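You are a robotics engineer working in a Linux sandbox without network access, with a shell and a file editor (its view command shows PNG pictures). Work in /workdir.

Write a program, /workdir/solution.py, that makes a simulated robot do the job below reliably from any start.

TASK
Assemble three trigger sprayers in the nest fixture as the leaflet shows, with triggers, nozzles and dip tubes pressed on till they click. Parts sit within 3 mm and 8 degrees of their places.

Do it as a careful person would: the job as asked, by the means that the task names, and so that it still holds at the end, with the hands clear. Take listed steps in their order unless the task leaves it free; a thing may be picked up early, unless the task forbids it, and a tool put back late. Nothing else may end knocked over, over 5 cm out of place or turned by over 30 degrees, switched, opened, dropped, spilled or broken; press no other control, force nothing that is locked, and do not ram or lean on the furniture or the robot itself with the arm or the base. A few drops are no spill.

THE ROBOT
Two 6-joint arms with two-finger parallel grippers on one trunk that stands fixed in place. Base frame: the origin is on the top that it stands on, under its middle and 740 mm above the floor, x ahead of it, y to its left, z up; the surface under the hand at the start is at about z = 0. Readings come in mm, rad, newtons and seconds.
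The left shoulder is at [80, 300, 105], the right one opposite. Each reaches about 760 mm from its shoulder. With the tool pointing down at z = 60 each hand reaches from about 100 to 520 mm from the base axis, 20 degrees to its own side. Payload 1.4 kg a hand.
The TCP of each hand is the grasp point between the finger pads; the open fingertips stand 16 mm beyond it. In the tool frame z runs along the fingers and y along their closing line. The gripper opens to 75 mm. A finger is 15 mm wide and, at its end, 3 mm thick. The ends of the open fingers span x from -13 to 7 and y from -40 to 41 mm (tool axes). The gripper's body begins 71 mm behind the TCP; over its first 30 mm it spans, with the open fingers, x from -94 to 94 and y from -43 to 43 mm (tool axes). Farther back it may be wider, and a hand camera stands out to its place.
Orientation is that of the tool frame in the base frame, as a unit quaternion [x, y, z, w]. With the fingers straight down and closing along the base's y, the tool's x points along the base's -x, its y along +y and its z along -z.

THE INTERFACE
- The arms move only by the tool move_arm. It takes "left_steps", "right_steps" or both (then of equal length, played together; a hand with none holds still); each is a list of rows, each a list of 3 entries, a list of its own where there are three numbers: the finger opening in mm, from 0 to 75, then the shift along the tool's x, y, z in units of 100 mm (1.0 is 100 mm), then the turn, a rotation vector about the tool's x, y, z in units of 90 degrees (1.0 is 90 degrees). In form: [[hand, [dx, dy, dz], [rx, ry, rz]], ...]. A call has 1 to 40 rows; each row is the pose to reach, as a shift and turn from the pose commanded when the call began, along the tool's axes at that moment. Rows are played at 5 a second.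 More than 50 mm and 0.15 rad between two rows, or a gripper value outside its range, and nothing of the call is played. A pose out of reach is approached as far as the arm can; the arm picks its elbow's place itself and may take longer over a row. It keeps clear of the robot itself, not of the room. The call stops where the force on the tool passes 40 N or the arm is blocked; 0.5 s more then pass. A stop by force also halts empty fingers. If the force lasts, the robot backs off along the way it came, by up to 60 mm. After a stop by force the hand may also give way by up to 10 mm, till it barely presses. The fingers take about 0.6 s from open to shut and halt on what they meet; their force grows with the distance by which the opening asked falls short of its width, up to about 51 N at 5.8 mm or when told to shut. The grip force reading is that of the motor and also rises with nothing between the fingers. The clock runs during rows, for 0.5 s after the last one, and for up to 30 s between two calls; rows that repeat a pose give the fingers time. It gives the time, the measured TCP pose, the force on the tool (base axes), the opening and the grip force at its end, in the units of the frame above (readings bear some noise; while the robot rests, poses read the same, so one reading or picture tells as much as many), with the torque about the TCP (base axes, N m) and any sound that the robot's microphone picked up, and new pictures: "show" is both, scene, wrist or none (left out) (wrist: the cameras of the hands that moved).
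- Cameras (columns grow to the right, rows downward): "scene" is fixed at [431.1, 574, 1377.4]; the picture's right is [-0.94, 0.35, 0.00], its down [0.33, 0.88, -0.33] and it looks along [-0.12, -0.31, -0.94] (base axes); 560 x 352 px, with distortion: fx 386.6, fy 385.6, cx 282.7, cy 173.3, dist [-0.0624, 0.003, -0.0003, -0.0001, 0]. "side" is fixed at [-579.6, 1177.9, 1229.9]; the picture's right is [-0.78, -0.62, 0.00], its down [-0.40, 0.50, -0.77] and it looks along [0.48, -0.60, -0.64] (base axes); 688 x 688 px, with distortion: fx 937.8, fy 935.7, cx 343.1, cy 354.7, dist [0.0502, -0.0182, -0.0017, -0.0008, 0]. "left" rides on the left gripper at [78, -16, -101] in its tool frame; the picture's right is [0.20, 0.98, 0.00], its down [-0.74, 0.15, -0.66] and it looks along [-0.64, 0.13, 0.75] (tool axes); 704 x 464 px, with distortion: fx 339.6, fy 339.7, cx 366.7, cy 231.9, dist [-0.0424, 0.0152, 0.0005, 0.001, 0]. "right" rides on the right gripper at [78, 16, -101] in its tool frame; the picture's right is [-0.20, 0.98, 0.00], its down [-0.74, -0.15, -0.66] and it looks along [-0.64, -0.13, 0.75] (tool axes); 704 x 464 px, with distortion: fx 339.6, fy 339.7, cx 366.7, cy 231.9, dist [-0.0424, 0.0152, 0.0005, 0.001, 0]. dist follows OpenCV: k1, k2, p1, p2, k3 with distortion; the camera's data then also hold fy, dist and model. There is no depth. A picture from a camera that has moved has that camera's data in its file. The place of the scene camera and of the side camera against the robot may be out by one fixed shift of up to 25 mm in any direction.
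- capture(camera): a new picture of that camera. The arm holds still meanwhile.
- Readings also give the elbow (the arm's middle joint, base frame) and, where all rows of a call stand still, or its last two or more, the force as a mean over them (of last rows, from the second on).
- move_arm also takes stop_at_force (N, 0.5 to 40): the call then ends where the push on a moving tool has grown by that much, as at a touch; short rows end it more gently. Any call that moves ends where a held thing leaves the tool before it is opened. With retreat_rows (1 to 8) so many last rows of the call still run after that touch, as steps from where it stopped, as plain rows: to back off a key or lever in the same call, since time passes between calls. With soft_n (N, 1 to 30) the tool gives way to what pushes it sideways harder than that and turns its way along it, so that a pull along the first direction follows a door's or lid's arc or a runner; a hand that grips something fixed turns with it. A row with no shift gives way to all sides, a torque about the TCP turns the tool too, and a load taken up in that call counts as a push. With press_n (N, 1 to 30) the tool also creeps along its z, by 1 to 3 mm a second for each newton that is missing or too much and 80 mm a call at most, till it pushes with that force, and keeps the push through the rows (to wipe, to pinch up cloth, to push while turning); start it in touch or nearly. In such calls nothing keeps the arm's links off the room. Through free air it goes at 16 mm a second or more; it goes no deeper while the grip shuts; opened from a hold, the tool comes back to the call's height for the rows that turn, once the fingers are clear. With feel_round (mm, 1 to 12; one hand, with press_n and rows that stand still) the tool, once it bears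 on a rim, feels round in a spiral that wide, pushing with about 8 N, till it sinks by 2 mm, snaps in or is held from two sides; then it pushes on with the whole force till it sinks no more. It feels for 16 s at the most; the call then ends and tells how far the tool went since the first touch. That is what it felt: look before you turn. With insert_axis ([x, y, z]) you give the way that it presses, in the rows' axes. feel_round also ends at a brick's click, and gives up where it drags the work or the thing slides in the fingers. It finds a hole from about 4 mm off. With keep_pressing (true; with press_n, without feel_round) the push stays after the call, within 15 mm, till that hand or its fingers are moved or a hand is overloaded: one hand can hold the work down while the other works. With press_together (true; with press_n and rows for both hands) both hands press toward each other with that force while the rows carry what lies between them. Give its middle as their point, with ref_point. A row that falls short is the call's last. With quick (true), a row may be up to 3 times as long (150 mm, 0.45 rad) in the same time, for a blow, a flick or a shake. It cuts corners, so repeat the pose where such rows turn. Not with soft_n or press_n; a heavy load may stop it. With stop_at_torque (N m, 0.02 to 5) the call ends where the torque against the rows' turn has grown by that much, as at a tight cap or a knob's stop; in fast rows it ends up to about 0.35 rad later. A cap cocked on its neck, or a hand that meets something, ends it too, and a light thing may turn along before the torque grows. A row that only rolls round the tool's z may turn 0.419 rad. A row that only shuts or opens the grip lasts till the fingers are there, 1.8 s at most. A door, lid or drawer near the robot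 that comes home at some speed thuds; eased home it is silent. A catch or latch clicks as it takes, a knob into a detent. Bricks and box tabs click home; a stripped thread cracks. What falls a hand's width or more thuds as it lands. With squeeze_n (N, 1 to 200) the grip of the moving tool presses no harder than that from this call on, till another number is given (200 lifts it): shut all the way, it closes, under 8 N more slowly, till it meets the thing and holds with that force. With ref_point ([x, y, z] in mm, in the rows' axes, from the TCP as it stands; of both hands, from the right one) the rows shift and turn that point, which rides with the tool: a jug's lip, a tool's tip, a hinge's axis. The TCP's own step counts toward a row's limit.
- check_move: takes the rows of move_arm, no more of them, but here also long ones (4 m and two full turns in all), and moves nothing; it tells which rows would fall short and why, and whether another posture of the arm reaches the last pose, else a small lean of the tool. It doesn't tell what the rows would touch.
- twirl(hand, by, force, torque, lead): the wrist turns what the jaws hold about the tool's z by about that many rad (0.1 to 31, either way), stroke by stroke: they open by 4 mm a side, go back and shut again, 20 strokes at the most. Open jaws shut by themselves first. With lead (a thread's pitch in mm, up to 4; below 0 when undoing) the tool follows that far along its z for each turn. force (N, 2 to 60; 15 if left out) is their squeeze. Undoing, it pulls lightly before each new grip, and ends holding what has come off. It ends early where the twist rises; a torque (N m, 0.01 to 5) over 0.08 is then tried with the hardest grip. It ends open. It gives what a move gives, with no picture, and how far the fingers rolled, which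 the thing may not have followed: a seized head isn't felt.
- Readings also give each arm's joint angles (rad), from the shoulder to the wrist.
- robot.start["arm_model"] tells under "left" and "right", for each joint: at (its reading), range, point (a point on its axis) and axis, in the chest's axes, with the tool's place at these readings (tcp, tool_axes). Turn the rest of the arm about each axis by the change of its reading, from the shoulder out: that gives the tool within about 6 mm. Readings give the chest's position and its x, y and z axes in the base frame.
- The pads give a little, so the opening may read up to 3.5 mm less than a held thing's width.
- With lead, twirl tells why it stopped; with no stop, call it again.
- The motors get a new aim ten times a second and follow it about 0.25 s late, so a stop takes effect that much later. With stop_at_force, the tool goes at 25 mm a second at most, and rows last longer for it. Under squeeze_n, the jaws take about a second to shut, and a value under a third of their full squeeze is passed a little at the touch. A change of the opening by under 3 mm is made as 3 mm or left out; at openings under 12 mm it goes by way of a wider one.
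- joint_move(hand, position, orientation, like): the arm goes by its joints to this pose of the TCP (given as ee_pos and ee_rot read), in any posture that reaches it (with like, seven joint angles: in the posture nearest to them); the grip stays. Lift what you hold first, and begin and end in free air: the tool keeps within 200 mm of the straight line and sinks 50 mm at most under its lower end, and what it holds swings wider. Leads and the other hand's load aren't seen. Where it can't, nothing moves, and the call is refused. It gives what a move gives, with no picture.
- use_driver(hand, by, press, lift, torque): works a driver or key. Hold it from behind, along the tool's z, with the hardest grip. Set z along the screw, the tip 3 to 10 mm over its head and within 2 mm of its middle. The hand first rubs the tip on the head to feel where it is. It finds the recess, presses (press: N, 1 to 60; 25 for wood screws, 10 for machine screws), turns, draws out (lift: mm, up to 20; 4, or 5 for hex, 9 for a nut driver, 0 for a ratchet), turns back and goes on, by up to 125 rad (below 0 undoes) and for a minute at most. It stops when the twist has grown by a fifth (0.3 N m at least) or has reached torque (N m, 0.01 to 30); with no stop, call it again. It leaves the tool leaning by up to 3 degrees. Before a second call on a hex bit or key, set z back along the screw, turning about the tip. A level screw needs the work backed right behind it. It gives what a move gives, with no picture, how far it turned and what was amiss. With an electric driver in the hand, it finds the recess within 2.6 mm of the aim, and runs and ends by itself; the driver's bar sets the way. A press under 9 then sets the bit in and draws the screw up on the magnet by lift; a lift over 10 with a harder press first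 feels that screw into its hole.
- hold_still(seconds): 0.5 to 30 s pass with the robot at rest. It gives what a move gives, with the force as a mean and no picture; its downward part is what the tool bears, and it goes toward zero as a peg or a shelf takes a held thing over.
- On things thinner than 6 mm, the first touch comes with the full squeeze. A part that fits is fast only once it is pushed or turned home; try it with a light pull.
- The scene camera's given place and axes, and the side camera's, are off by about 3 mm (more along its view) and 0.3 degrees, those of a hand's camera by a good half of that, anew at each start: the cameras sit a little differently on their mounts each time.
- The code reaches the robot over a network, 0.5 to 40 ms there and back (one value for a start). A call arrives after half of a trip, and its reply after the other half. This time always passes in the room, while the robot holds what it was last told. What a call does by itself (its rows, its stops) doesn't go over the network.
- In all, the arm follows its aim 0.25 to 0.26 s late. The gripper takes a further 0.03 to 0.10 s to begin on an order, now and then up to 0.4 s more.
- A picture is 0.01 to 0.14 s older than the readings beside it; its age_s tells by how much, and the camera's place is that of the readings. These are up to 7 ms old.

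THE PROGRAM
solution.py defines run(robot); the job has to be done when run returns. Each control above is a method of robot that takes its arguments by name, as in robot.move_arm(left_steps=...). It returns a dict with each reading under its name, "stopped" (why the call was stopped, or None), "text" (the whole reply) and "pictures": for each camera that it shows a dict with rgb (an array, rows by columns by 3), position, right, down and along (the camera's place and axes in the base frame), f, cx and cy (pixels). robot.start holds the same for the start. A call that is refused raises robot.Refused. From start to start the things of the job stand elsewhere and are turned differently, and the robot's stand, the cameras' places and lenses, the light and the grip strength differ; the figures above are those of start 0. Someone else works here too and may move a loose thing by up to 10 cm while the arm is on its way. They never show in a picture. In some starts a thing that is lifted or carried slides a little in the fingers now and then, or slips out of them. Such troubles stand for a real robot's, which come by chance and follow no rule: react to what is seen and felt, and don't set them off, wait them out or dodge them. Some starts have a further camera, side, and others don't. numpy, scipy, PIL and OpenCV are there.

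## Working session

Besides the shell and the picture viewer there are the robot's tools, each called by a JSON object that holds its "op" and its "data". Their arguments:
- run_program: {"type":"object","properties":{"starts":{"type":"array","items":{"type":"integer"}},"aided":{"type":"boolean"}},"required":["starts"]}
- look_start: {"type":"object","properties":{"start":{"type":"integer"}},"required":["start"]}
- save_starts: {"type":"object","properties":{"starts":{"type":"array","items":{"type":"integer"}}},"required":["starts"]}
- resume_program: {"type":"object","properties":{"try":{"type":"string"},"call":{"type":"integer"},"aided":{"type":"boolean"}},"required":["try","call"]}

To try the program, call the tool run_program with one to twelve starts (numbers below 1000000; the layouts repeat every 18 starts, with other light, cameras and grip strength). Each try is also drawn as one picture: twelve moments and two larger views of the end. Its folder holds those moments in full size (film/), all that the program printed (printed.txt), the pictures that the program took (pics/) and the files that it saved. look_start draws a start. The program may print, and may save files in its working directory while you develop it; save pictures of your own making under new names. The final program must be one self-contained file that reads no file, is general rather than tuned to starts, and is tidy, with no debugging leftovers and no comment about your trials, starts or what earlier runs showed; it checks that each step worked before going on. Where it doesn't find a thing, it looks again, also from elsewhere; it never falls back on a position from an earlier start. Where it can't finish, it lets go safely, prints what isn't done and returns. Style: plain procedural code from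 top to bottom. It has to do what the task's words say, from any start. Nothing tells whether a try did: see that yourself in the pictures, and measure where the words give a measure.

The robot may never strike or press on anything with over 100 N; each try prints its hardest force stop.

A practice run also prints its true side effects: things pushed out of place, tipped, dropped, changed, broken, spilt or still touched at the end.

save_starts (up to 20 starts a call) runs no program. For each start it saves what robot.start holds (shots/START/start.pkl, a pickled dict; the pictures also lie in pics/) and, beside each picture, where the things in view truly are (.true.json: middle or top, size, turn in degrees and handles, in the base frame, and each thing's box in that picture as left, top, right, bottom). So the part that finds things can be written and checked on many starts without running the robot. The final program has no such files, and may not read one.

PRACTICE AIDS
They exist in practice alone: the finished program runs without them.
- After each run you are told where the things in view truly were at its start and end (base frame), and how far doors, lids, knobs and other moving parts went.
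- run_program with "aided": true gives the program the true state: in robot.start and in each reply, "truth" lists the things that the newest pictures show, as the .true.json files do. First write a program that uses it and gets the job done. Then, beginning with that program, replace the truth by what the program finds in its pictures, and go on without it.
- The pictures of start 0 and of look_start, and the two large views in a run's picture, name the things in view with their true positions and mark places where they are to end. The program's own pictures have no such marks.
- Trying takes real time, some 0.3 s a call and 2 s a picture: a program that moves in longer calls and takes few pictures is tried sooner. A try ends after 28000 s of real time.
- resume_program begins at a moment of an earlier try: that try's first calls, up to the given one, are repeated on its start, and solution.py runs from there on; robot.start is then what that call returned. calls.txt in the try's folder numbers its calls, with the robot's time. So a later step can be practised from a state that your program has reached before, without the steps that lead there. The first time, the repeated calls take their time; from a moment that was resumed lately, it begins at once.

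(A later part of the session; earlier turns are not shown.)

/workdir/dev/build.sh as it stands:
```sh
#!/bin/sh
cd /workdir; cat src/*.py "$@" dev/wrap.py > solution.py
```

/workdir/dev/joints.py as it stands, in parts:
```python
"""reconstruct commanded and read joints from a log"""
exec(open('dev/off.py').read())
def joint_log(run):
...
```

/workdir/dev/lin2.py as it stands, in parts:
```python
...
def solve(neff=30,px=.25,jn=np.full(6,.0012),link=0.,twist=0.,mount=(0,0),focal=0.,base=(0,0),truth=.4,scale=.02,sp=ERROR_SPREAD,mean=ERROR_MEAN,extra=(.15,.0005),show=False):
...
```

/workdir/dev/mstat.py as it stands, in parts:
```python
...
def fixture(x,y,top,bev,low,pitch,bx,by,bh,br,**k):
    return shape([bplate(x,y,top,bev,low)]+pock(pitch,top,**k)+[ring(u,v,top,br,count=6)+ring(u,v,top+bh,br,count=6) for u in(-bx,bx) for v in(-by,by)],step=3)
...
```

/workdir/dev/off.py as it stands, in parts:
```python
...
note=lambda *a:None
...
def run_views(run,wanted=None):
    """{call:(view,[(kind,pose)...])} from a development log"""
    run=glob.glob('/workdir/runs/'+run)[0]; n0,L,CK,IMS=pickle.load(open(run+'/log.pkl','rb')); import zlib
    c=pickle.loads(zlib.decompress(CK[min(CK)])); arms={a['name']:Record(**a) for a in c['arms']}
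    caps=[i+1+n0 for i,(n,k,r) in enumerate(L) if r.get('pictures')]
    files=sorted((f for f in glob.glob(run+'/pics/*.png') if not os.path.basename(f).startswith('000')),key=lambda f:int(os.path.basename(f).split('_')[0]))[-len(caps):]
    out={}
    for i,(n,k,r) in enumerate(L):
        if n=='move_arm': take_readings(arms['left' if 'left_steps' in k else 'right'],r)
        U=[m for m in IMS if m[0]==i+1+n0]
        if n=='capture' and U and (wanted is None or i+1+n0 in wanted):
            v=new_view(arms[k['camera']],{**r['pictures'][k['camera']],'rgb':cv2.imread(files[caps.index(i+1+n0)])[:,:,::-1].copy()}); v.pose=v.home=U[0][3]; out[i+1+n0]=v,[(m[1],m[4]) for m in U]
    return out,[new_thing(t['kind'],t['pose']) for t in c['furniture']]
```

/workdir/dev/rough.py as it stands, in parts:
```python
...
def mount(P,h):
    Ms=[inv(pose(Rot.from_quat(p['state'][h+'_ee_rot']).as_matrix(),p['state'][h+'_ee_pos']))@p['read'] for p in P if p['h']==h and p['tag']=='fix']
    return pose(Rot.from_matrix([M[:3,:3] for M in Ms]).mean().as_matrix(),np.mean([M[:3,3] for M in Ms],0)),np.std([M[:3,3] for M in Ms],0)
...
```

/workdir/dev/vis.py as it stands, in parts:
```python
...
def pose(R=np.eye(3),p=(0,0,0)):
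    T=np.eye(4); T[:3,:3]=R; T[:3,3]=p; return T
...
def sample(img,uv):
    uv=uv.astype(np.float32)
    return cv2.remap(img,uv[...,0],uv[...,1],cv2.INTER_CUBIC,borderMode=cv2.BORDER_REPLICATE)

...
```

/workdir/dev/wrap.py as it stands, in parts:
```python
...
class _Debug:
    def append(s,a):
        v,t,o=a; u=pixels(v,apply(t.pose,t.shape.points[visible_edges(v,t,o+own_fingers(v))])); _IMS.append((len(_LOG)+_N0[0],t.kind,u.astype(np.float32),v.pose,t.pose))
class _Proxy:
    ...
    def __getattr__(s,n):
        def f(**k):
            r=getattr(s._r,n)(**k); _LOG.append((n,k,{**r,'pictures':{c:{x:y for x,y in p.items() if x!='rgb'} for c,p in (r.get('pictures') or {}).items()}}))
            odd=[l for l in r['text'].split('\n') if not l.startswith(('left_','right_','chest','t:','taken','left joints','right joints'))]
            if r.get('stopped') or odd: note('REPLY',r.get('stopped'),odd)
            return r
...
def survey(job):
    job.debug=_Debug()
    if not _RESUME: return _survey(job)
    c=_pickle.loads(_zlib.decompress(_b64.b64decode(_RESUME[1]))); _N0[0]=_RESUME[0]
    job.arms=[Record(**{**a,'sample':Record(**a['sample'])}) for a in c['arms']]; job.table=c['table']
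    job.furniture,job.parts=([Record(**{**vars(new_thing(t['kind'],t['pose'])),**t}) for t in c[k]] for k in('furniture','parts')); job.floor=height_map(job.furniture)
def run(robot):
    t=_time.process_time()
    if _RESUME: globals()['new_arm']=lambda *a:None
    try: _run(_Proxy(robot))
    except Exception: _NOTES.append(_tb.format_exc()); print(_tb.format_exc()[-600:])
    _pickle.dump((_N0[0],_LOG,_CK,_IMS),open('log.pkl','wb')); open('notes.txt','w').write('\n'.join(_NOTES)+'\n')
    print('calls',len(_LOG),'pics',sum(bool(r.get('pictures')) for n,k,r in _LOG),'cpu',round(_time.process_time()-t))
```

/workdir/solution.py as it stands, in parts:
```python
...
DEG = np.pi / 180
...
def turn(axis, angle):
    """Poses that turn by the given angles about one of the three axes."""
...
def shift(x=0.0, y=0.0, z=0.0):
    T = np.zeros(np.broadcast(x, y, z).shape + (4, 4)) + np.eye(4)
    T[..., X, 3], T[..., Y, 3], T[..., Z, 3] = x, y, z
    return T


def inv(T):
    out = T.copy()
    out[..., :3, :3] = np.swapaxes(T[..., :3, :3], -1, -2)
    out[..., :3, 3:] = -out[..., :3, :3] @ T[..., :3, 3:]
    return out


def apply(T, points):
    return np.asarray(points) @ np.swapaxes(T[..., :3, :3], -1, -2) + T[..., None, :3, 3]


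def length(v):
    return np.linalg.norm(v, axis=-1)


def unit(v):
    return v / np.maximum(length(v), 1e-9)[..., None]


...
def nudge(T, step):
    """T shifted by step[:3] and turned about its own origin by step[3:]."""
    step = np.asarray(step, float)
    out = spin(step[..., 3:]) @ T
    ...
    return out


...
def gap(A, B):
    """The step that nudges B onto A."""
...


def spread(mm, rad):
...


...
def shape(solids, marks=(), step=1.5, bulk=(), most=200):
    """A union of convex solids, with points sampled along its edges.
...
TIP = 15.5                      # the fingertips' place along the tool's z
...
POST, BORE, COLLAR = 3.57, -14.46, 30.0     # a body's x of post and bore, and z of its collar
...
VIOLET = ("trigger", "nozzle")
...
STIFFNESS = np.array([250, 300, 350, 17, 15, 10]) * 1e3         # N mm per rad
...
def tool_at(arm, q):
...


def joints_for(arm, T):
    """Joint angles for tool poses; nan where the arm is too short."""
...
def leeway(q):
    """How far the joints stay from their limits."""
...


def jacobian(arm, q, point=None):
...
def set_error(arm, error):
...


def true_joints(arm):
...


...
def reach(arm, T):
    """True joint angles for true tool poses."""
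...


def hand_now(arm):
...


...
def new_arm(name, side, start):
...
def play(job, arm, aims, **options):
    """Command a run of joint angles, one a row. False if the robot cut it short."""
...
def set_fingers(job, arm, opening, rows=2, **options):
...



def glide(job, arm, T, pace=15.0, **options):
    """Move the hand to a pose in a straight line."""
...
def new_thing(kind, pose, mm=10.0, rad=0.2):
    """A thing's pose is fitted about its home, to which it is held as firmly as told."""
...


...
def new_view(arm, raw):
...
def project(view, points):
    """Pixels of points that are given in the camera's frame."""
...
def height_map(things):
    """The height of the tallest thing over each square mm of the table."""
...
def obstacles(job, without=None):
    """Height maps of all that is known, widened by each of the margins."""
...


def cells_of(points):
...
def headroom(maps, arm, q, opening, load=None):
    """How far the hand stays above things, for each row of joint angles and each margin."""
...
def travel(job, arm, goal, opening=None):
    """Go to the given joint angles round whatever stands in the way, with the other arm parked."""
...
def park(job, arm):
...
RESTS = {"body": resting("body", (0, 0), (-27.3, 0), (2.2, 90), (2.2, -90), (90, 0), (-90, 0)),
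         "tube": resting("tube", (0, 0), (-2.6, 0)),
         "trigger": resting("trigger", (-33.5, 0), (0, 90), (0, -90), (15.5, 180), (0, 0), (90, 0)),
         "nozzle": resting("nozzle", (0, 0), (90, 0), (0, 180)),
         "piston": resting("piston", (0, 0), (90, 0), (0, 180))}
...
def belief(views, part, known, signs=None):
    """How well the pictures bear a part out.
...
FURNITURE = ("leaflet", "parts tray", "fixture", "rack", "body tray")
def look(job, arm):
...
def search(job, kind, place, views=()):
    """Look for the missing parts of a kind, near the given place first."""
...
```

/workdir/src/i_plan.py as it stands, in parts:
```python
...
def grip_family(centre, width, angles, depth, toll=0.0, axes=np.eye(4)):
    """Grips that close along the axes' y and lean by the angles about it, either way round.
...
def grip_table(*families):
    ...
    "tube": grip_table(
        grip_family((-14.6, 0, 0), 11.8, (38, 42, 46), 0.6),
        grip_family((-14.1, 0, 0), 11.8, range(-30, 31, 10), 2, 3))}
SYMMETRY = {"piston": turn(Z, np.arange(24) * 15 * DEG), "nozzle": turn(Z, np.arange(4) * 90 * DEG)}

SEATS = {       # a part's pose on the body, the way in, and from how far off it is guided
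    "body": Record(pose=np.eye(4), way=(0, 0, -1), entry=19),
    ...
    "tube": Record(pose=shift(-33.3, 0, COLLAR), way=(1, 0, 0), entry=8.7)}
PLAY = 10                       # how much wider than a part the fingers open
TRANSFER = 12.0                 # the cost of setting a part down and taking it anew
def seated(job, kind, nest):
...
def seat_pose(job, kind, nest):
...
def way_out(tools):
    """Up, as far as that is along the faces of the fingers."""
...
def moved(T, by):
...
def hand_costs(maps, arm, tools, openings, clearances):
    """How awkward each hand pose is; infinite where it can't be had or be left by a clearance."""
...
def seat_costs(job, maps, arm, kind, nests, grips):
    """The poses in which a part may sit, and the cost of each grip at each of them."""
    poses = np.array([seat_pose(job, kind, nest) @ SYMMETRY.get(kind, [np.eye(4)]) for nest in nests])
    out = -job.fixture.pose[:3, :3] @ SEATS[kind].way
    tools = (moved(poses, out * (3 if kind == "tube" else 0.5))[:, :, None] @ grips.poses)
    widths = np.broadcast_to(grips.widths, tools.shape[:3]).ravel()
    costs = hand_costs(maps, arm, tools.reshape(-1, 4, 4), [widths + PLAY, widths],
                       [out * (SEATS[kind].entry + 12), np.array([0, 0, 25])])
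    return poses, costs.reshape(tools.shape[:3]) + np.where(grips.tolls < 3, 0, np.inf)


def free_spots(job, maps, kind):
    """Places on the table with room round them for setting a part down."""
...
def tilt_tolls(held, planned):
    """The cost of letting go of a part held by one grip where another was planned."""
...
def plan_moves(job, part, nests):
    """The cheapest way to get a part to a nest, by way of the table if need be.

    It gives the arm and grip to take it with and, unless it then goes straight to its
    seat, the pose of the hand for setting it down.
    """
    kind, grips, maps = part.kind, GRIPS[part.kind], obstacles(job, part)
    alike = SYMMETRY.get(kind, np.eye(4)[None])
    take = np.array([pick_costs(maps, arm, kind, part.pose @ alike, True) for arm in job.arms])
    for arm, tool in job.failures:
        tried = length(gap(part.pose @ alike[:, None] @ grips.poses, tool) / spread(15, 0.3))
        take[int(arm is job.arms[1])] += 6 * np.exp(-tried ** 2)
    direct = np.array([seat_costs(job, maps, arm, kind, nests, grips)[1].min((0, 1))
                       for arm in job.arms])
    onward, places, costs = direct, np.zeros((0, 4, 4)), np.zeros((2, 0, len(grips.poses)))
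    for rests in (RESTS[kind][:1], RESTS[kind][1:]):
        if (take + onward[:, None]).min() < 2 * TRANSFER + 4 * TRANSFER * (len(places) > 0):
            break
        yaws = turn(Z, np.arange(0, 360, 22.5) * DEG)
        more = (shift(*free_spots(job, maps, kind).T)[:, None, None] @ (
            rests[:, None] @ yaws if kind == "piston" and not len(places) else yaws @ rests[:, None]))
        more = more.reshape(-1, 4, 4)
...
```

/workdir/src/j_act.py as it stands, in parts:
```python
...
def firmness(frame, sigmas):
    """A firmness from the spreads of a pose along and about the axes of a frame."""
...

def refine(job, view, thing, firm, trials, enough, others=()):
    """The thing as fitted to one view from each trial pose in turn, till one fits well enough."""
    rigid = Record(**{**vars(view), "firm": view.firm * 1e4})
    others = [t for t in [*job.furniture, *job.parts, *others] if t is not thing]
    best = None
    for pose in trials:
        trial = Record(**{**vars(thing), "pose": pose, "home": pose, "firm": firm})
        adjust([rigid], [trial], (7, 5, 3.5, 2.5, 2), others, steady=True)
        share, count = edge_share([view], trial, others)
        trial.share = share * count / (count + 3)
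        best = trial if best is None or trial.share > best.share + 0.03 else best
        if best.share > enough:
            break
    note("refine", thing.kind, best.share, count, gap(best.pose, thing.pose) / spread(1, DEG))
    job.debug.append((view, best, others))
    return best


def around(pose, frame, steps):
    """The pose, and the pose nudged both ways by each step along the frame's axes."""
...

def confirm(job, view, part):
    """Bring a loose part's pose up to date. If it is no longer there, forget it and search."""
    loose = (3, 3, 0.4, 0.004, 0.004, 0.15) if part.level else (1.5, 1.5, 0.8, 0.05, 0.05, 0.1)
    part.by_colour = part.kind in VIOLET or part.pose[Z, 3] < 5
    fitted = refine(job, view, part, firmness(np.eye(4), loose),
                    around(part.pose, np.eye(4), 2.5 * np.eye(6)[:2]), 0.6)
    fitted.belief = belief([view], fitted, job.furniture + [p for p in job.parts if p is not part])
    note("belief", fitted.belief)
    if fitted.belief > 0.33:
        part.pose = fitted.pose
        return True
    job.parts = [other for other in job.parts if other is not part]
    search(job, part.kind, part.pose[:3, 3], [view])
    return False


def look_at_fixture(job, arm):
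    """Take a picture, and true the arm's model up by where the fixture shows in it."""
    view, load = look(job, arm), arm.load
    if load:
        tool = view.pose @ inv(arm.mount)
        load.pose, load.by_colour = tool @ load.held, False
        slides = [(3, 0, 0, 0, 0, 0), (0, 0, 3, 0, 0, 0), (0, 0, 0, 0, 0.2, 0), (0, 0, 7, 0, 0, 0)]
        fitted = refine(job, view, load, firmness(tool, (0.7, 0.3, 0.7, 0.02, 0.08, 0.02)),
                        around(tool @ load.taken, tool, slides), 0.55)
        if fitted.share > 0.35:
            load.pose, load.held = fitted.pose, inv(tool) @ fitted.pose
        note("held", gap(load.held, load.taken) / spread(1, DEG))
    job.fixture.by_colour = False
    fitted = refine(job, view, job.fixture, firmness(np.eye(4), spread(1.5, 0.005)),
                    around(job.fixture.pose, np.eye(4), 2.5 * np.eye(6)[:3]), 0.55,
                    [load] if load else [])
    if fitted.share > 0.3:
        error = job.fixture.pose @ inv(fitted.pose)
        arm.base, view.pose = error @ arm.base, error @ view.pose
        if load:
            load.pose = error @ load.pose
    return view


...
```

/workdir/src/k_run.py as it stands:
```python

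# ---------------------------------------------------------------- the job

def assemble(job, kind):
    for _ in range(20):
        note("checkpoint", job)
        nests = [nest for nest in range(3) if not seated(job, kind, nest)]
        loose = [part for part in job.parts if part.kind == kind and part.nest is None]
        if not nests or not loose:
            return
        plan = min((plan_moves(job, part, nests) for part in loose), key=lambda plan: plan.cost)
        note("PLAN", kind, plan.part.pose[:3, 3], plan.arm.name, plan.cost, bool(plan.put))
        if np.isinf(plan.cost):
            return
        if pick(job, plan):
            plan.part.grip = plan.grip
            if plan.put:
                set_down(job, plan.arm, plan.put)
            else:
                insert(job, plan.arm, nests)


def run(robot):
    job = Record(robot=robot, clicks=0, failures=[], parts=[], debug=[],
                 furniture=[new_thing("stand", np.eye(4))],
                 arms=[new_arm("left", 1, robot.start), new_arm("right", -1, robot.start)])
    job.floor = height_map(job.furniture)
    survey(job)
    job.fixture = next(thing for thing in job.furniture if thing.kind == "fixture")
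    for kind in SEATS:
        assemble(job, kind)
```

```bash
cd /workdir && python3 - <<'EOF'
p='src/i_plan.py'; s=open(p).read()
a=s.index('SEATS = {'); b=s.index('PLAY = 10')
s=s[:a]+'''# A part's pose on the body and the way in; how far short of that pose it first meets the
# body, is surely guided, and needs to be carried no further; and whether it must click.
SEATS = {kind: Record(pose=shift(*place), way=np.array(way), entry=entry, guided=guided,
                      spare=spare, clicks=clicks)
         for kind, place, way, entry, guided, spare, clicks in (
             ("body", (0, 0, 0), (0, 0, -1), 17, 4, 0.3, False),
             ("piston", (BORE, 0, 35), (0, 0, -1), 14.2, 8, 2.5, False),
             ("trigger", (POST, 0, 47.7), (0, 0, -1), 22.6, 6.5, 0.3, True),
             ("nozzle", (POST, 0, 60.3), (0, 0, -1), 10, 5.5, 0.3, True),
             ("tube", (-34.3, 0, COLLAR), (1, 0, 0), 7.6, 4.5, 0, True))}
'''+s[b:]
s=s.replace('''    out = -job.fixture.pose[:3, :3] @ SEATS[kind].way
    tools = (moved(poses, out * (3 if kind == "tube" else 0.5))[:, :, None] @ grips.poses)''','''    out = -job.fixture.pose[:3, :3] @ SEATS[kind].way
    tools = moved(poses, out * (SEATS[kind].spare or 2.5))[:, :, None] @ grips.poses''')
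s=s.replace('''    for arm, tool in job.failures:
        tried = length(gap(part.pose @ alike[:, None] @ grips.poses, tool) / spread(15, 0.3))
        take[int(arm is job.arms[1])] += 6 * np.exp(-tried ** 2)
    direct = np.array([seat_costs(job, maps, arm, kind, nests, grips)[1].min((0, 1))
                       for arm in job.arms])''','''    for failure in job.failures:
        apart = gap(part.pose @ alike[:, None] @ grips.poses, failure.tool) / spread(15, 0.3)
        take[int(failure.side < 0)] += failure.toll * np.exp(-length(apart) ** 2)
    direct = np.array([seat_costs(job, maps, arm, kind, nests, grips)[1].min((0, 1)) if nests
                       else grips.tolls for arm in job.arms])''')
s=s.replace('grip_family((-14.6, 0, 0), 11.8, (38, 42, 46), 0.6)','grip_family((-14.1, 0, 0), 11.8, (38, 42, 46), 0.3)')
s=s.replace('''    seat, the pose of the hand for setting it down.
''','''    seat, the pose of the hand for setting it down. With no nests, any grip will do.
''')
open(p,'w').write(s)

p='src/j_act.py'; s=open(p).read()
a=s.index('def confirm(')
s=s[:a]+'''def true_up(job, view, place):
    """Correct the view and the arm's model by where the furniture next to a place shows."""
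    arm = view.arm
    marks = [thing for thing in job.furniture if thing.kind in FURNITURE[1:]]
    far = [length(apply(mark.pose, mark.shape.points) - place).min() for mark in marks]
    if min(far) < 70:
        mark = marks[np.argmin(far)]
        fitted = refine(job, view, mark, firmness(np.eye(4), spread(1.2, 0.004)),
                        around(mark.pose, np.eye(4), 2.5 * np.eye(6)[:3]), 0.55)
        if fitted.share > 0.4:
            error = mark.pose @ inv(fitted.pose)
            arm.base, view.pose = error @ arm.base, error @ view.pose


def forget(job, part, views=()):
    """Strike a part off, so that it will be looked for round where it was."""
    job.parts = [other for other in job.parts if other is not part]
    job.clue = Record(place=apply(part.pose, [part.shape.middle])[0] * [1, 1, 0], views=views)
    note("FORGET", part.kind, job.clue.place)


def confirm(job, view, part):
    """Bring a loose part's pose up to date, or forget it if it is no longer there."""
    true_up(job, view, part.pose[:3, 3])
    loose = (1.5, 1.5, 0.1, 0.004, 0.004, 0.1) if part.level else (1.5, 1.5, 0.6, 0.05, 0.05, 0.1)
    fitted = refine(job, view, part, firmness(np.eye(4), loose),
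                    around(part.pose, np.eye(4), 2.5 * np.eye(6)[:2]), 0.6,
                    part.kind in VIOLET or job.floor[cells_of(part.pose[:3, 3])] == 0)
    fitted.belief = belief([view], fitted, job.furniture + [p for p in job.parts if p is not part])
    note("belief", fitted.belief)
    if fitted.belief < 0.33:
        forget(job, part, [view])
        return False
    part.pose = fitted.pose
    return True


def check_load(job, view):
    """See how the part sits in the fingers."""
    load, tool = view.arm.load, view.pose @ inv(view.arm.mount)
    load.pose = tool @ load.taken
    slides = [(3, 0, 0, 0, 0, 0), (0, 0, 3, 0, 0, 0), (0, 0, 0, 0, 0.2, 0), (0, 0, 7, 0, 0, 0)]
    fitted = refine(job, view, load, firmness(tool, (0.5, 0.3, 0.5, 0.02, 0.03, 0.02)),
                    around(load.pose, tool, slides), 0.55)
    if fitted.share > 0.35:
        load.held = inv(tool) @ fitted.pose
    note("held", load.kind, fitted.share, gap(load.held, load.taken) / spread(1, DEG))


def check_body(job, view, body, slack):
    """Bring the pose of a body up to date, with what sits on it. False unless it is in its nest."""
    fitted = refine(job, view, body, firmness(np.eye(4), slack),
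                    around(body.pose, np.eye(4), 2 * np.eye(6)[:2]), 0.55)
    if fitted.share > 0.3:
        change = fitted.pose @ inv(body.pose)
        for part in job.parts:
            if part.nest == body.nest:
                part.pose = change @ part.pose
    off = gap(body.pose, seat_pose(job, "body", body.nest))
    note("body", off / spread(1, DEG))
    return fitted.share > 0.3 and length(off[:3]) < 3.5 and length(off[3:]) < 6 * DEG


def viewpoint(job, arm, tool, rise):
    """Joint angles near a hand pose but higher up, from which the camera looks down on it."""
    place = apply(tool, [(0, 0, TIP - 3)])[0]
    outward = unit((place - [60, 300 * arm.side, 0]) * [1, 1, 0])
    steps = np.array([(pull, less, lean) for pull in (0, 25, 50, 90)
                      for less in (-25, 0, 15, 30, 50) for lean in (-35, -20, -10, 0, 10, 20, 35)])
    pull, less, lean = steps.T[..., None]
    poses = nudge(tool, np.hstack([(rise - less) * unit([0, 0, 1] - tool[:3, Z]) - pull * outward,
                                   lean * DEG * np.cross(outward, [0, 0, 1])]))
    q, cameras = reach(arm, poses), poses @ arm.mount
    spots = project(arm.sample, apply(inv(cameras), [place])[:, 0]) / arm.sample.size
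    slack = leeway(q - arm.error[:6])
    room = headroom(obstacles(job), arm, np.nan_to_num(q), 75)[:, 2]
    return q[np.argmin(np.abs(steps) @ [0.4, 1, 1] + 30 * np.maximum(8 - room, 0)
                       + 2000 * length(spots - spots.clip(0.13, (0.87, 0.68)))
                       + 300 * np.maximum(0.75 - unit(cameras[:, :3, 3] - place)[:, Z], 0)
                       + 1e5 * np.maximum(0.04 - slack, 0))]


# ---------------------------------------------------------------- handling

FLEX = 0.16                     # mm by which each newton lifts the hand, unseen by the readings
PROBES = [(0, 0), (0, 0), (1.4, 0), (-1.4, 0), (0, 1.3), (0, -1.3), (2.7, 0), (-2.7, 0)]


def holding(job, arm):
    """Whether the load is still between the fingers. If it has gone, it is to be looked for."""
    if arm.load and job.reply["stopped"]:
        set_fingers(job, arm, 0, 4)
    if arm.load and arm.width < arm.load.width - 5.5:
        arm.load.pose = hand_now(arm) @ arm.load.held
        forget(job, arm.load)
        arm.load = None
    return bool(arm.load)


def let_go(job, arm):
    """Open the fingers and leave the load where it is."""
    part, arm.load = arm.load, None
    part.pose = hand_now(arm) @ part.held
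    job.parts.append(part)
    set_fingers(job, arm, part.width + PLAY)


def back_off(job, arm, far, aside=0.0):
    now = hand_now(arm)
    for share in (1, 0.7, 0.4):
        goal = moved(now, share * (far * way_out(now) + aside))
        if leeway(reach(arm, goal) - arm.error[:6]) > -0.05:
            return glide(job, arm, goal, rest=0)
    return False


def grasp(job, arm, part):
    """From just above its grip, close in on the part by sight and shut the fingers on it."""
    tilt = 0.004 if part.level else 0.03
    fitted = refine(job, look(job, arm), part,
                    firmness(np.eye(4), (0.5, 0.5, 0.5, tilt, tilt, 0.04)),
                    around(part.pose, np.eye(4), 2 * np.eye(6)[:2]), 0.45)
    if fitted.share < 0.35:
        return
    tool, meant = fitted.pose @ part.grip, inv(part.grip)
    for _ in range(3):
        if not glide(job, arm, tool, 5) or length(gap(hand_now(arm), tool)[:3]) < 1.1:
            break
    set_fingers(job, arm, 0, 4)
    off = gap(inv(hand_now(arm)) @ fitted.pose, meant)
    note("grip", part.kind, off / spread(1, DEG), arm.width, part.width, arm.force)
    if -4.5 < arm.width - part.width < 2.5:
        part.held = part.taken = nudge(meant, off * [1, 0, 1, 0, 1, 0])
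        arm.load, job.parts = part, [other for other in job.parts if other is not part]
    else:
        set_fingers(job, arm, part.width + PLAY)


def pick(job, plan):
    """Take the part as planned. False if it has to be planned anew."""
    arm, part = plan.arm, plan.part
    part.pose, part.grip, part.width = part.pose @ plan.alike, plan.grip, plan.width
    planned = part.pose @ part.grip
    set_error(arm, arm.error)
    travel(job, arm, viewpoint(job, arm, planned, 75), 75)
    if not confirm(job, look(job, arm), part):
        return False
    tool = part.pose @ part.grip
    if length(gap(tool, planned) / spread(4, 6 * DEG)) > 1:
        return False
    near = (travel(job, arm, reach(arm, moved(tool, 28 * way_out(tool))), min(part.width + PLAY, 75))
            and glide(job, arm, moved(tool, 6 * way_out(tool))))
    if near:
        grasp(job, arm, part)
    if not arm.load:
        job.failures.append(Record(side=arm.side, tool=tool, toll=5 if near else 25))
        note("FAILED PICK", near)
    back_off(job, arm, 28)
    return holding(job, arm)


def set_down(job, arm, put):
    """Put the load down on the table. If the hand doesn't get there, it keeps the load."""
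    part = arm.load
    if travel(job, arm, reach(arm, shift(z=25) @ put.tool)) and holding(job, arm):
        check_load(job, look(job, arm))
        lowest = apply(put.tool @ part.held, part.shape.corners)[:, Z].min()
        feed(job, arm, shift(z=max(0.5 - lowest, -0.5)) @ put.tool, np.array([0, 0, -1]), 7, 0)
        if holding(job, arm):
            let_go(job, arm)
            middles = apply(np.array([part.pose, put.part]), [part.shape.middle])[:, 0]
            part.pose, part.level = moved(put.part, (middles[0] - middles[1]) * [1, 1, 0]), True
        back_off(job, arm, 28)


def put_aside(job, arm):
    """Set the load down wherever that is easiest, if need be tilted as it is."""
    part, maps = arm.load, obstacles(job)
    as_it_is = hand_now(arm) @ part.held
    corners = apply(as_it_is, part.shape.corners)
    as_it_is = shift(*-corners.mean(0)[:2], -corners[:, Z].min()) @ as_it_is
    places = (shift(*free_spots(job, maps, part.kind).T)[:, None, None]
              @ turn(Z, np.arange(0, 360, 22.5) * DEG)[:, None] @ [RESTS[part.kind][0], as_it_is])
    places = places.reshape(-1, 4, 4)
    tools = shift(z=1) @ places @ part.grip
    costs = hand_costs(maps, arm, tools, [np.full(len(tools), part.width + PLAY)],
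                       [np.array([0, 0, 30])]) + 20 * (np.arange(len(tools)) % 2)
    for k in np.argsort(costs)[:3]:
        if holding(job, arm) and costs[k] < np.inf:
            set_down(job, arm, Record(part=places[k], tool=tools[k]))
    if holding(job, arm):
        now = hand_now(arm)
        feed(job, arm, shift(z=TIP - now[Z, 3]) @ now, np.array([0, 0, -1]), now[Z, 3] - TIP, 0)
        let_go(job, arm)
        back_off(job, arm, 40)
        forget(job, part)


def feed(job, arm, goal, way, start, end):
    """Step toward a hand pose till something resists. It gives how far short the hand is left."""
    for short in np.linspace(start, end, int(abs(start - end) / 3.5) + 2):
        if not glide(job, arm, moved(goal, -short * way), 5) or arm.force @ way < -7:
            break
        note("in", short, gap(hand_now(arm), goal)[:3], arm.force)
    return (gap(goal, hand_now(arm))[:3] - [0, 0, FLEX * max(arm.force[Z], 0)]) @ way


def press(job, arm, way):
    """Push harder and harder till it clicks, bending each soft joint by what the force needs."""
    start, q = joints_for(arm, arm.aim), true_joints(arm)
    J = jacobian(arm, q, apply(tool_at(arm, q), [(0, 0, TIP - 3)])[0])
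    ahead = J[:3].T @ way / STIFFNESS + np.linalg.solve(J, [0, 0, FLEX * way[Z], 0, 0, 0])
    for force in range(5, 46, 5):
        if job.clicks or arm.force @ way < -31:
            return
        before = hand_now(arm)
        ramp = np.linspace(joints_for(arm, arm.aim), start + force * ahead, 4)
        if not play(job, arm, ramp[[1, 2, 3, 3, 3]]):
            return
        note("press", force, arm.force, gap(hand_now(arm), before) / spread(1, DEG), job.clicks)


def choose_seat(job, arm, nests):
    """The nest that suits the load best and the turn to give it there; None if none does."""
    part = arm.load
    costs = seat_costs(job, obstacles(job), arm, part.kind, nests,
                       grip_table([(part.grip, part.width, 0)]))[1]
    i, j, _ = np.unravel_index(costs.argmin(), costs.shape)
    if np.isinf(costs.min()):
        return None
    return Record(nest=nests[i], alike=SYMMETRY.get(part.kind, [np.eye(4)])[j])


def line_up(job, arm, choice, way):
    """Bring the load before its seat by sight. It gives the hand's pose for seating it, or None."""
    part, entry = arm.load, SEATS[arm.load.kind].entry
    goal = seat_pose(job, part.kind, choice.nest) @ choice.alike @ inv(part.held)
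    moving = travel(job, arm, reach(arm, moved(goal, -(entry + 13) * way)))
    for short in (entry + 6, None):
        if not holding(job, arm) or not moving:
            return None
        view = look(job, arm)
        check_load(job, view)
        true_up(job, view, goal[:3, 3] * [1, 1, 0.5])
        if part.kind != "body":
            check_body(job, view, seated(job, "body", choice.nest), (1, 1, 0.2, 0.01, 0.01, 0.02))
        if tilt_tolls(inv(part.held), part.grip) > 1:
            part.grip, part.taken = inv(part.held), part.held
            note("SLID")
            if not choose_seat(job, arm, [choice.nest]):
                return None
        goal = seat_pose(job, part.kind, choice.nest) @ choice.alike @ inv(part.held)
        moving = short and glide(job, arm, moved(goal, -short * way), 6)
    return goal


def insert(job, arm, nests):
    """Seat the load and let go of it. It gives the nest, or None if the part isn't seated."""
    part, seat = arm.load, SEATS[arm.load.kind]
    way, choice = job.fixture.pose[:3, :3] @ seat.way, choose_seat(job, arm, nests)
    set_error(arm, arm.error)
    job.clicks = presses = 0
    for probe in PROBES if choice else ():
        goal = line_up(job, arm, choice, way)
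        if goal is None:
            break
        across = unit(np.cross(way, goal[:3, :3] @ arm.mount[:3, 3]))
        goal = moved(goal, probe @ np.array([np.cross(across, way), across]))
        short = feed(job, arm, goal, way, seat.entry + 2.5, seat.spare)
        note("FED", part.kind, probe, short, arm.force)
        if short < seat.guided and seat.clicks:
            press(job, arm, way)
            presses += 1
            glide(job, arm, moved(goal, -0.5 * way), 10)
        if not holding(job, arm):
            back_off(job, arm, 28, -8 * way)
            break
        if job.clicks if seat.clicks else short < seat.guided:
            let_go(job, arm)
            part.nest, part.level = choice.nest, False
            if part.kind != "body":
                part.pose = seat_pose(job, part.kind, choice.nest) @ choice.alike
            back_off(job, arm, 22, -6 * way)
            return
        note("RETRY")
        glide(job, arm, moved(goal, -(seat.entry + 13) * way), 8)
        if presses > 1:
            break


def check_seated(job, arm, part):
    """Look at a part that was just let go in its seat, and count it loose again if it isn't."""
    set_fingers(job, arm, 60)
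    view, body = look(job, arm), seated(job, "body", part.nest)
    true_up(job, view, body.pose[:3, 3])
    if not check_body(job, view, body, (1.5, 1.5, 0.5, 0.03, 0.03, 0.05)):
        note("BODY OFF")
        if part is body:
            part.nest = None
    if part is not body:
        firm = firmness(np.eye(4), [*(0.3 + 1.5 * np.abs(SEATS[part.kind].way)), 0.02, 0.02, 0.03])
        fitted = refine(job, view, part, firm, [part.pose], 0)
        note("result", part.kind, fitted.share, gap(fitted.pose, part.pose) / spread(1, DEG))
        if part.kind == "piston" and fitted.share < 0.35:
            forget(job, part, [view])


'''
s=s.replace('def refine(job, view, thing, firm, trials, enough, others=()):','def refine(job, view, thing, firm, trials, enough, by_colour=False):')
s=s.replace('''    others = [t for t in [*job.furniture, *job.parts, *others] if t is not thing]
''','''    load = view.arm.load
    if load:
        load.pose = view.pose @ inv(view.arm.mount) @ load.held
    others = [t for t in [*job.furniture, *job.parts, load] if t and t is not thing]
''')
s=s.replace('''        trial = Record(**{**vars(thing), "pose": pose, "home": pose, "firm": firm})
''','''        trial = new_thing(thing.kind, pose)
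        trial.firm, trial.by_colour = firm, by_colour
''')
s=s.replace("    load.pose = tool @ load.taken\n","").replace("around(load.pose, tool, slides)","around(tool @ load.taken, tool, slides)")
s=s.replace("Seat the load and let go of it. It gives the nest, or None if the part isn't seated.","Seat the load and let go of it. If it won't go in, it stays in the hand.")
open(p,'w').write(s)
open('src/k_run.py','w').write('''# ---------------------------------------------------------------- the job

def open_nests(job, kind):
    """The nests that have all the earlier parts and lack this one."""
    stage = list(SEATS).index(kind)
    return [nest for nest in range(3) if sum(part.nest == nest for part in job.parts) == stage]


def make_room(job, stuck):
    """Move away the loose part that lies nearest to parts that can't be taken, or to the nests."""
    points = np.vstack([apply(thing.pose, thing.shape.corners) for thing in [*stuck, job.fixture]])
    loose = [part for part in job.parts if part.nest is None]
    far = [length(points - apply(part.pose, [part.shape.middle])).min() for part in loose]
    for k in np.argsort(far):
        if far[k] < 70:
            plan = plan_moves(job, loose[k], [])
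            if plan.cost < np.inf:
                note("MAKE ROOM", plan.part.kind, plan.part.pose[:3, 3])
                if pick(job, plan):
                    put_aside(job, plan.arm)
                return True
    return False


def assemble(job, kind):
    """Fit a part of this kind in each nest."""
    searches = 0
    for _ in range(30):
        note("checkpoint", job)
        nests = open_nests(job, kind)
        loose = [part for part in job.parts if part.kind == kind and part.nest is None]
        if not nests:
            return
        if job.clue or not loose:
            searches += not job.clue
            if searches > 1:
                return
            clue, job.clue = job.clue or Record(place=np.array([250, 100, 0]), views=()), None
            search(job, kind, clue.place, clue.views)
            continue
        plan = min((plan_moves(job, part, nests) for part in loose), key=lambda plan: plan.cost)
        note("PLAN", kind, plan.part.pose[:3, 3], plan.arm.name, plan.cost, bool(plan.put))
        if np.isinf(plan.cost):
            if not make_room(job, loose):
                return
        elif pick(job, plan):
            if plan.put:
                set_down(job, plan.arm, plan.put)
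            else:
                insert(job, plan.arm, nests)
            if holding(job, plan.arm):
                note("PUT ASIDE")
                put_aside(job, plan.arm)
            elif plan.part.nest is not None:
                check_seated(job, plan.arm, plan.part)


def run(robot):
    job = Record(robot=robot, reply=robot.start, clicks=0, clue=None, failures=[], parts=[], debug=[],
                 furniture=[new_thing("stand", np.eye(4))],
                 arms=[new_arm("left", 1, robot.start), new_arm("right", -1, robot.start)])
    job.floor = height_map(job.furniture)
    survey(job)
    job.fixture = next((thing for thing in job.furniture if thing.kind == "fixture"), None)
    for kind in SEATS if job.fixture else ():
        assemble(job, kind)
    for arm in job.arms:
        park(job, arm)
    for nest in range(3):
        lacking = [kind for kind in SEATS if not seated(job, kind, nest)]
        if lacking:
            print(f"Not done: the sprayer in nest {nest + 1} lacks its {', '.join(lacking)}.")
''')
p='dev/wrap.py'; s=open(p).read()
s=s.replace("""'cpu',round(_time.process_time()-t))""","""'cpu',round(_time.process_time()-t),*['%s:%s'%(k,','.join(n.split()[0] for n in _NOTES if k in n)) for k in ('FORGET','FAILED','RETRY','SLID','PUT ASIDE','MAKE ROOM','BODY OFF','out of reach','STOP') if any(k in n for n in _NOTES)])""")
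s=s.replace("note('REPLY',r.get('stopped'),odd)","note('STOP' if r.get('stopped') else 'REPLY',r.get('stopped'),odd)")
open(p,'w').write(s)
p='dev/off.py'; s=open(p).read()
s=s.replace("""        if n=='capture' and U and (wanted is None or i+1+n0 in wanted):
            v=new_view(arms[k['camera']],{**r['pictures'][k['camera']],""","""        if r.get('pictures') and U and (wanted is None or i+1+n0 in wanted):
            cam=list(r['pictures'])[0]; v=new_view(arms[cam],{**r['pictures'][cam],""")
open(p,'w').write(s)
EOF
dev/build.sh; python3 -c "
import ast;ast.parse(open('solution.py').read())"
```

```text
(no output)
```

{"op": "run_program", "data": {"starts": [21,20,22], "aided": true}}

```text
start 21: the program ran to its end; ended at 998 s after 632 calls; force stops 0; side effects: none; picture: runs/017_start21/film.png
truly, at the start (base frame, mm): sprayer body middle [124.0, 488.0, 35.0], turned -101.0 degrees; pump piston middle [298.0, -135.0, 18.0], turned 49.0 degrees; sprayer body middle [186.0, 158.0, 32.0], turned -72.0 degrees; pump piston middle [122.0, -103.0, 10.0], turned -11.0 degrees; sprayer body middle [294.0, 78.0, 35.0], turned 132.0 degrees; pump piston middle [270.0, 203.0, 10.0], turned -162.0 degrees; blue trigger middle [349.0, -198.0, 15.0], turned 154.0 degrees; blue nozzle middle [64.0, 56.0, 8.0], turned -105.0 degrees; dip tube middle [235.0, 434.0, 20.0], turned -90.0 degrees; blue trigger middle [141.0, -8.0, 7.0], turned 102.0 degrees; blue nozzle middle [259.0, -139.0, 16.0], turned 90.0 degrees; dip tube middle [235.0, 386.0, 20.0], turned -90.0 degrees; blue trigger middle [312.0, -71.0, 15.0], turned -178.0 degrees; blue nozzle middle [217.0, 37.0, 8.0], turned -54.0 degrees; dip tube middle [235.0, 338.0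, 20.0], turned -90.0 degrees; leaflet middle [568.0, 174.0, 133.0], turned -81.0 degrees
truly, at the end (base frame, mm): sprayer body middle [371.0, 235.0, 51.0], turned -90.0 degrees; pump piston middle [367.0, 65.0, 61.0], turned -4.0 degrees; sprayer body middle [371.0, 65.0, 51.0], turned -90.0 degrees; pump piston middle [366.0, 234.0, 61.0], turned 61.0 degrees; sprayer body middle [371.0, 150.0, 51.0], turned -90.0 degrees; pump piston middle [367.0, 150.0, 61.0], turned -145.0 degrees; blue trigger middle [370.0, 65.0, 76.0], turned -91.0 degrees; blue nozzle middle [385.0, 115.0, 24.0], turned 174.0 degrees; dip tube middle [293.0, 235.0, 45.0], turned -90.0 degrees; blue trigger middle [370.0, 150.0, 76.0], turned -90.0 degrees; blue nozzle middle [384.0, 65.0, 84.0], turned -180.0 degrees; dip tube middle [292.0, 64.0, 43.0], turned -91.0 degrees; blue trigger middle [369.0, 235.0, 76.0], turned -90.0 degrees; blue nozzle middle [384.0, 235.0, 84.0], turned -1.0 degrees; dip tube middle [235.0, 338.0, 20.0], turned -90.0 degrees
Not done: the sprayer in nest 2 lacks its nozzle, tube.
calls 632 pics 119 cpu 56 FORGET:461 FAILED:388,392 RETRY:276,298,420,430,448,490,499,516,578,595 SLID:198,405 PUT ASIDE:299,449,517,596 out of reach:388,392,597 STOP:577,594

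start 20: the program ran to its end; ended at 1005 s after 529 calls; force stops 2, the hardest at 51 N; side effects: none; picture: runs/017_start20/film.png
truly, at the start (base frame, mm): sprayer body middle [166.0, 508.0, 35.0], turned -42.0 degrees; pump piston middle [465.0, -107.0, 10.0], turned 174.0 degrees; sprayer body middle [230.0, 282.0, 35.0], turned 20.0 degrees; sprayer body middle [306.0, 611.0, 35.0], turned 151.0 degrees; blue trigger middle [534.0, -183.0, 7.0], turned 23.0 degrees; blue nozzle middle [254.0, -221.0, 8.0], turned -73.0 degrees; dip tube middle [285.0, 484.0, 20.0], turned -90.0 degrees; blue trigger middle [496.0, 113.0, 7.0], turned 23.0 degrees; blue nozzle middle [315.0, -113.0, 16.0], turned -35.0 degrees; dip tube middle [285.0, 436.0, 20.0], turned -90.0 degrees; blue trigger middle [93.0, -134.0, 7.0], turned -107.0 degrees; blue nozzle middle [281.0, -158.0, 16.0], turned 136.0 degrees; dip tube middle [285.0, 388.0, 20.0], turned -90.0 degrees; leaflet middle [645.0, 150.0, 133.0], turned -94.0 degrees
truly, at the end (base frame, mm): sprayer body middle [422.0, 115.0, 51.0], turned -90.0 degrees; pump piston middle [417.0, 115.0, 61.0], turned -105.0 degrees; sprayer body middle [422.0, 284.0, 51.0], turned -90.0 degrees; pump piston middle [417.0, 200.0, 61.0], turned 140.0 degrees; sprayer body middle [421.0, 199.0, 51.0], turned -90.0 degrees; blue trigger middle [317.0, 101.0, 6.0], turned -54.0 degrees; blue nozzle middle [254.0, -221.0, 8.0], turned -73.0 degrees; dip tube middle [285.0, 483.0, 20.0], turned -90.0 degrees; blue trigger middle [496.0, 113.0, 7.0], turned 23.0 degrees; blue nozzle middle [315.0, -113.0, 16.0], turned -35.0 degrees; dip tube middle [285.0, 436.0, 20.0], turned -90.0 degrees;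 blue trigger middle [94.0, -135.0, 8.0], turned 0.0 degrees; blue nozzle middle [281.0, -158.0, 16.0], turned 136.0 degrees; dip tube middle [285.0, 388.0, 20.0], turned -90.0 degrees
Not done: the sprayer in nest 1 lacks its trigger, nozzle, tube.
Not done: the sprayer in nest 2 lacks its trigger, nozzle, tube.
Not done: the sprayer in nest 3 lacks its trigger, nozzle, tube.
calls 529 pics 124 cpu 149 FORGET:54,357,360,413,438,458,479,504 FAILED:336,348,354,369,374,416,501 RETRY:179,188,197,205,213,220,227,234 PUT ASIDE:235,520 out of reach:336,374,409,410,416 STOP:53,367,519

start 22: the program ran to its end; ended at 1778 s after 948 calls; force stops 0; side effects: none; picture: runs/017_start22/film.png
truly, at the start (base frame, mm): sprayer body middle [193.0, 194.0, 35.0], turned 82.0 degrees; pump piston middle [403.0, -111.0, 10.0], turned -17.0 degrees; sprayer body middle [580.0, 448.0, 35.0], turned -163.0 degrees; pump piston middle [294.0, 147.0, 10.0], turned 35.0 degrees; sprayer body middle [269.0, 568.0, 35.0], turned -120.0 degrees; pump piston middle [150.0, 16.0, 10.0], turned 165.0 degrees; blue trigger middle [233.0, -252.0, 8.0], turned 154.0 degrees; blue nozzle middle [240.0, 115.0, 8.0], turned -79.0 degrees; dip tube middle [235.0, 434.0, 20.0], turned -90.0 degrees; blue trigger middle [102.0, 40.0, 7.0], turned 89.0 degrees; blue nozzle middle [107.0, -72.0, 8.0], turned 61.0 degrees; dip tube middle [235.0, 386.0, 20.0], turned -90.0 degrees; blue trigger middle [280.0, -138.0, 19.0], turned 139.0 degrees; blue nozzle middle [438.0, -28.0, 8.0], turned 18.0 degrees; dip tube middle [235.0, 338.0, 20.0], turned -90.0 degrees; leaflet middle [586.0, 47.0, 133.0], turned -92.0 degrees
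truly, at the end (base frame, mm): sprayer body middle [372.0, 66.0, 51.0], turned -90.0 degrees; pump piston middle [368.0, 65.0, 61.0], turned -50.0 degrees; sprayer body middle [372.0, 150.0, 51.0], turned -90.0 degrees; pump piston middle [368.0, 150.0, 61.0], turned 69.0 degrees; sprayer body middle [371.0, 235.0, 51.0], turned -90.0 degrees; pump piston middle [366.0, 235.0, 61.0], turned -124.0 degrees; blue trigger middle [85.0, 121.0, 8.0], turned -148.0 degrees; blue nozzle middle [384.0, 235.0, 84.0], turned -1.0 degrees; dip tube middle [235.0, 434.0, 20.0], turned -90.0 degrees; blue trigger middle [370.0, 66.0, 77.0], turned -90.0 degrees; blue nozzle middle [107.0, -72.0, 8.0], turned 61.0 degrees; dip tube middle [294.0, 235.0, 45.0], turned -90.0 degrees; blue trigger middle [369.0, 235.0, 76.0], turned -90.0 degrees; blue nozzle middle [438.0, -28.0, 8.0], turned 18.0 degrees; dip tube middle [235.0, 338.0, 20.0], turned -90.0 degrees
Not done: the sprayer in nest 1 lacks its trigger, nozzle, tube.
Not done: the sprayer in nest 2 lacks its trigger, nozzle, tube.
calls 948 pics 236 cpu 156 FORGET:360,458,521,778,846 FAILED:385,587,894 RETRY:164,172,180,187,195,202,209,216,264,420,442 SLID:192,214,237,291,293,932 PUT ASIDE:217,443 out of reach:385,491,541,543,553,556,558,587,588,807,815,823,851,857,859,861 STOP:359,777
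```

```bash
cd /workdir && cat > dev/n.sh <<'EOF'
#!/bin/sh
# n.sh RUNGLOB lo hi [exclude-regex]
awk -v a=$2 -v b=$3 '$1>=a && $1<=b' /workdir/runs/$1/notes.txt | grep -vE "${4:- miss | refine fixture|checkpoint| travel }" | sed 's/  */ /g; s/\[ /[/g; s/ \]/]/g' | cut -c1-170
EOF
chmod +x dev/n.sh; dev/n.sh 017_start21 256 299 " miss | refine |checkpoint| travel "; dev/n.sh 017_start21 400 431 " miss | refine |checkpoint| travel "
```

```text
257 held trigger 0.74 [0.1 -0.2 0. 1.1 0.1 -0.1]
257 body [0.5 0.1 -0.1 -0.4 -0.5 -0.4]
259 held trigger 0.77 [0.2 -0.3 -0.1 1.2 0.1 -0.2]
259 body [0.5 -0. -0.1 -0.5 -0.6 -0.5]
260 in 25.10 [-0.2 -0.4 23.8] [2.4 -0.6 1.2]
261 in 22.00 [-0.6 -0.7 21.] [2.3 -0.8 0.1]
262 in 18.90 [-0.4 -0.7 18.4] [1. -1.7 0.9]
263 in 15.80 [-0.6 -0.5 14.3] [1.8 -2.1 1.7]
264 in 12.70 [-0.3 0.1 10.7] [1.8 -1.9 1.]
265 in 9.60 [-0.3 0. 10.2] [0.9 0.2 1.]
266 in 6.50 [-0.1 -0.2 6.2] [0.8 -0.4 0.5]
267 in 3.40 [-0. -0.1 3.2] [-0.4 0.8 0.3]
268 in 0.30 [-0.1 -0.1 0.7] [-0.3 0.2 0.2]
268 FED trigger (0, 0) 0.71 [-0.3 0.2 0.2]
269 press 5 [0.3 0.4 7.7] [-0.1 -0.5 -1.3 0.1 -0. -0.1] 0
270 press 10 [-0.2 0. 16.] [-0.3 0.3 -1.1 -0. -0. -0.] 0
271 press 15 [-0.7 0.6 21.3] [0.2 -0.2 -0.9 0. 0.1 0.] 0
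272 press 20 [-1.1 0.9 25.3] [-1.3 1.1 -2.4 0.2 0.3 -0.] 0
273 press 25 [0.1 0.9 27.5] [-0.3 0.2 -2.7 0.2 0.3 0.] 0
274 press 30 [-1.8 1.5 30.5] [-0.1 -0. -1.9 0.1 0.2 0.] 0
275 press 35 [-2. 2. 35.3] [-0.2 0. -0.7 0. 0. -0.] 0
276 RETRY
279 held trigger 0.74 [0.1 -0.2 -0. 1. 0. 0.2]
279 body [0.8 -0.8 -0.1 -0.5 -0.6 -0.8]
281 held trigger 0.81 [0.2 -0.3 -0.1 1.1 0.1 0.1]
281 body [0.9 -0.8 -0.1 -0.5 -0.7 -0.8]
282 in 25.10 [-0.4 0.3 24.2] [3.2 -2.1 0.3]
283 in 22.00 [-0.6 -0.4 21.2] [1.7 -0.8 1.]
284 in 18.90 [-0.3 -0.5 18.6] [1. -1.1 1.3]
285 in 15.80 [-0.5 -0.3 14.6] [2.2 -1.9 0.9]
286 in 12.70 [-0.6 -0.2 12.2] [0.9 -1.2 1.6]
287 in 9.60 [0.7 0. 9.4] [0.4 -0.8 2.3]
288 in 6.50 [0.2 -0.1 6.4] [-0.7 0.1 -0.4]
289 in 3.40 [0.3 -0.1 5.1] [-0.2 0.8 1.3]
290 in 0.30 [0.4 0.2 1.6] [1.8 -0.1 4.3]
290 FED trigger (0, 0) 2.24 [1.8 -0.1 4.3]
291 press 5 [1.3 0.3 10.7] [-0.2 0.2 -1.6 -0.1 -0.2 -0.] 0
292 press 10 [-0.9 1.2 13.8] [0.1 -0. -0.5 0.1 0.1 -0.] 0
293 press 15 [-1.2 2.4 20.6] [-0.3 0.3 -1. 0.1 0.1 0.] 0
294 press 20 [-0.3 1.2 24.4] [-1. 0.6 -1.9 0.2 0.4 -0.] 0
295 press 25 [0.5 0.8 27.1] [-0.7 0.6 -3.2 0.1 0.2 0.] 0
296 press 30 [-0.8 2.1 30.6] [-0.1 -0.1 -1.8 0.2 0.2 -0.] 0
297 press 35 [0.9 0.4 38.] [-0.2 0.2 -1. -0.1 -0.1 0.] 0
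298 RETRY
299 PUT ASIDE
402 grip nozzle [-0.6 -0.1 0.1 -0.1 -0.1 0.] 16.20 17 [1.1 1. 1.4]
405 held nozzle 0.60 [-0.3 -0.2 2.8 -0.2 7.1 0.2]
405 body [0.1 -0.2 -0.2 0.3 0. -0.9]
405 SLID
407 held nozzle 0.58 [0. 0. -0. 0.6 1.1 0.5]
407 body [-1.1 -2.4 -0.5 0.5 -0.6 -3.2]
408 in 12.50 [-0.8 -1.4 10.2] [3. 1.9 1.]
409 in 9.45 [-0.7 -1.2 8.7] [0.5 -1.1 -0.3]
410 in 6.40 [0.3 0.9 7.7] [0.6 0.3 2.1]
411 in 3.35 [2.1 2.9 6.5] [-2.4 -2.2 0.6]
412 in 0.30 [1.7 0. 1.] [-1.5 -2.2 0.5]
412 FED nozzle (0, 0) 1.11 [-1.5 -2.2 0.5]
413 press 5 [0.9 0.2 5.4] [-0.3 -0.6 -2. -0.3 0.1 0.] 0
414 press 10 [0.8 0.8 11.2] [0.7 1.3 -3. 0.3 -0.1 0.] 0
415 press 15 [-0.7 -1.6 14.7] [-0.6 -0.1 -2.3 -0.3 0.5 0.] 0
416 press 20 [-1.1 -1.8 19.5] [-0.8 -0.9 -2.9 -0.3 0.2 -0.] 0
417 press 25 [0.4 -0.6 21.9] [-1.1 -1. -4.6 -0.4 0.5 0.] 0
418 press 30 [-0.1 -0.3 25.6] [-0.5 -0.5 -3.5 -0.3 0.4 0.] 0
419 press 35 [-1.3 -1.9 31.4] [-0.9 -0.7 -1.9 -0.2 0.2 -0.] 0
420 RETRY
423 held nozzle 0.75 [0. -0. -0.1 1. 1.1 0.3]
423 body [0.9 1.4 -0.5 -0.1 0.5 -1.5]
425 held nozzle 0.72 [-0. 0.1 -0.1 0.7 0.6 0.4]
425 body [-1.6 1.8 -0.6 0.6 0.6 -1.9]
426 in 12.50 [-1. -0.5 11.6] [2.7 1.9 0.4]
427 in 9.45 [-0.2 0.7 10.2] [0.5 1. 1.3]
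428 in 6.40 [1.1 3.2 9.9] [-0.7 -0.9 3.4]
429 in 3.35 [1.6 4.3 9.4] [0.2 0. 4.2]
430 in 0.30 [2.5 5.7 8.8] [0.3 0.8 6.3]
430 FED nozzle (0, 0) 9.82 [0.3 0.8 6.3]
430 RETRY
```

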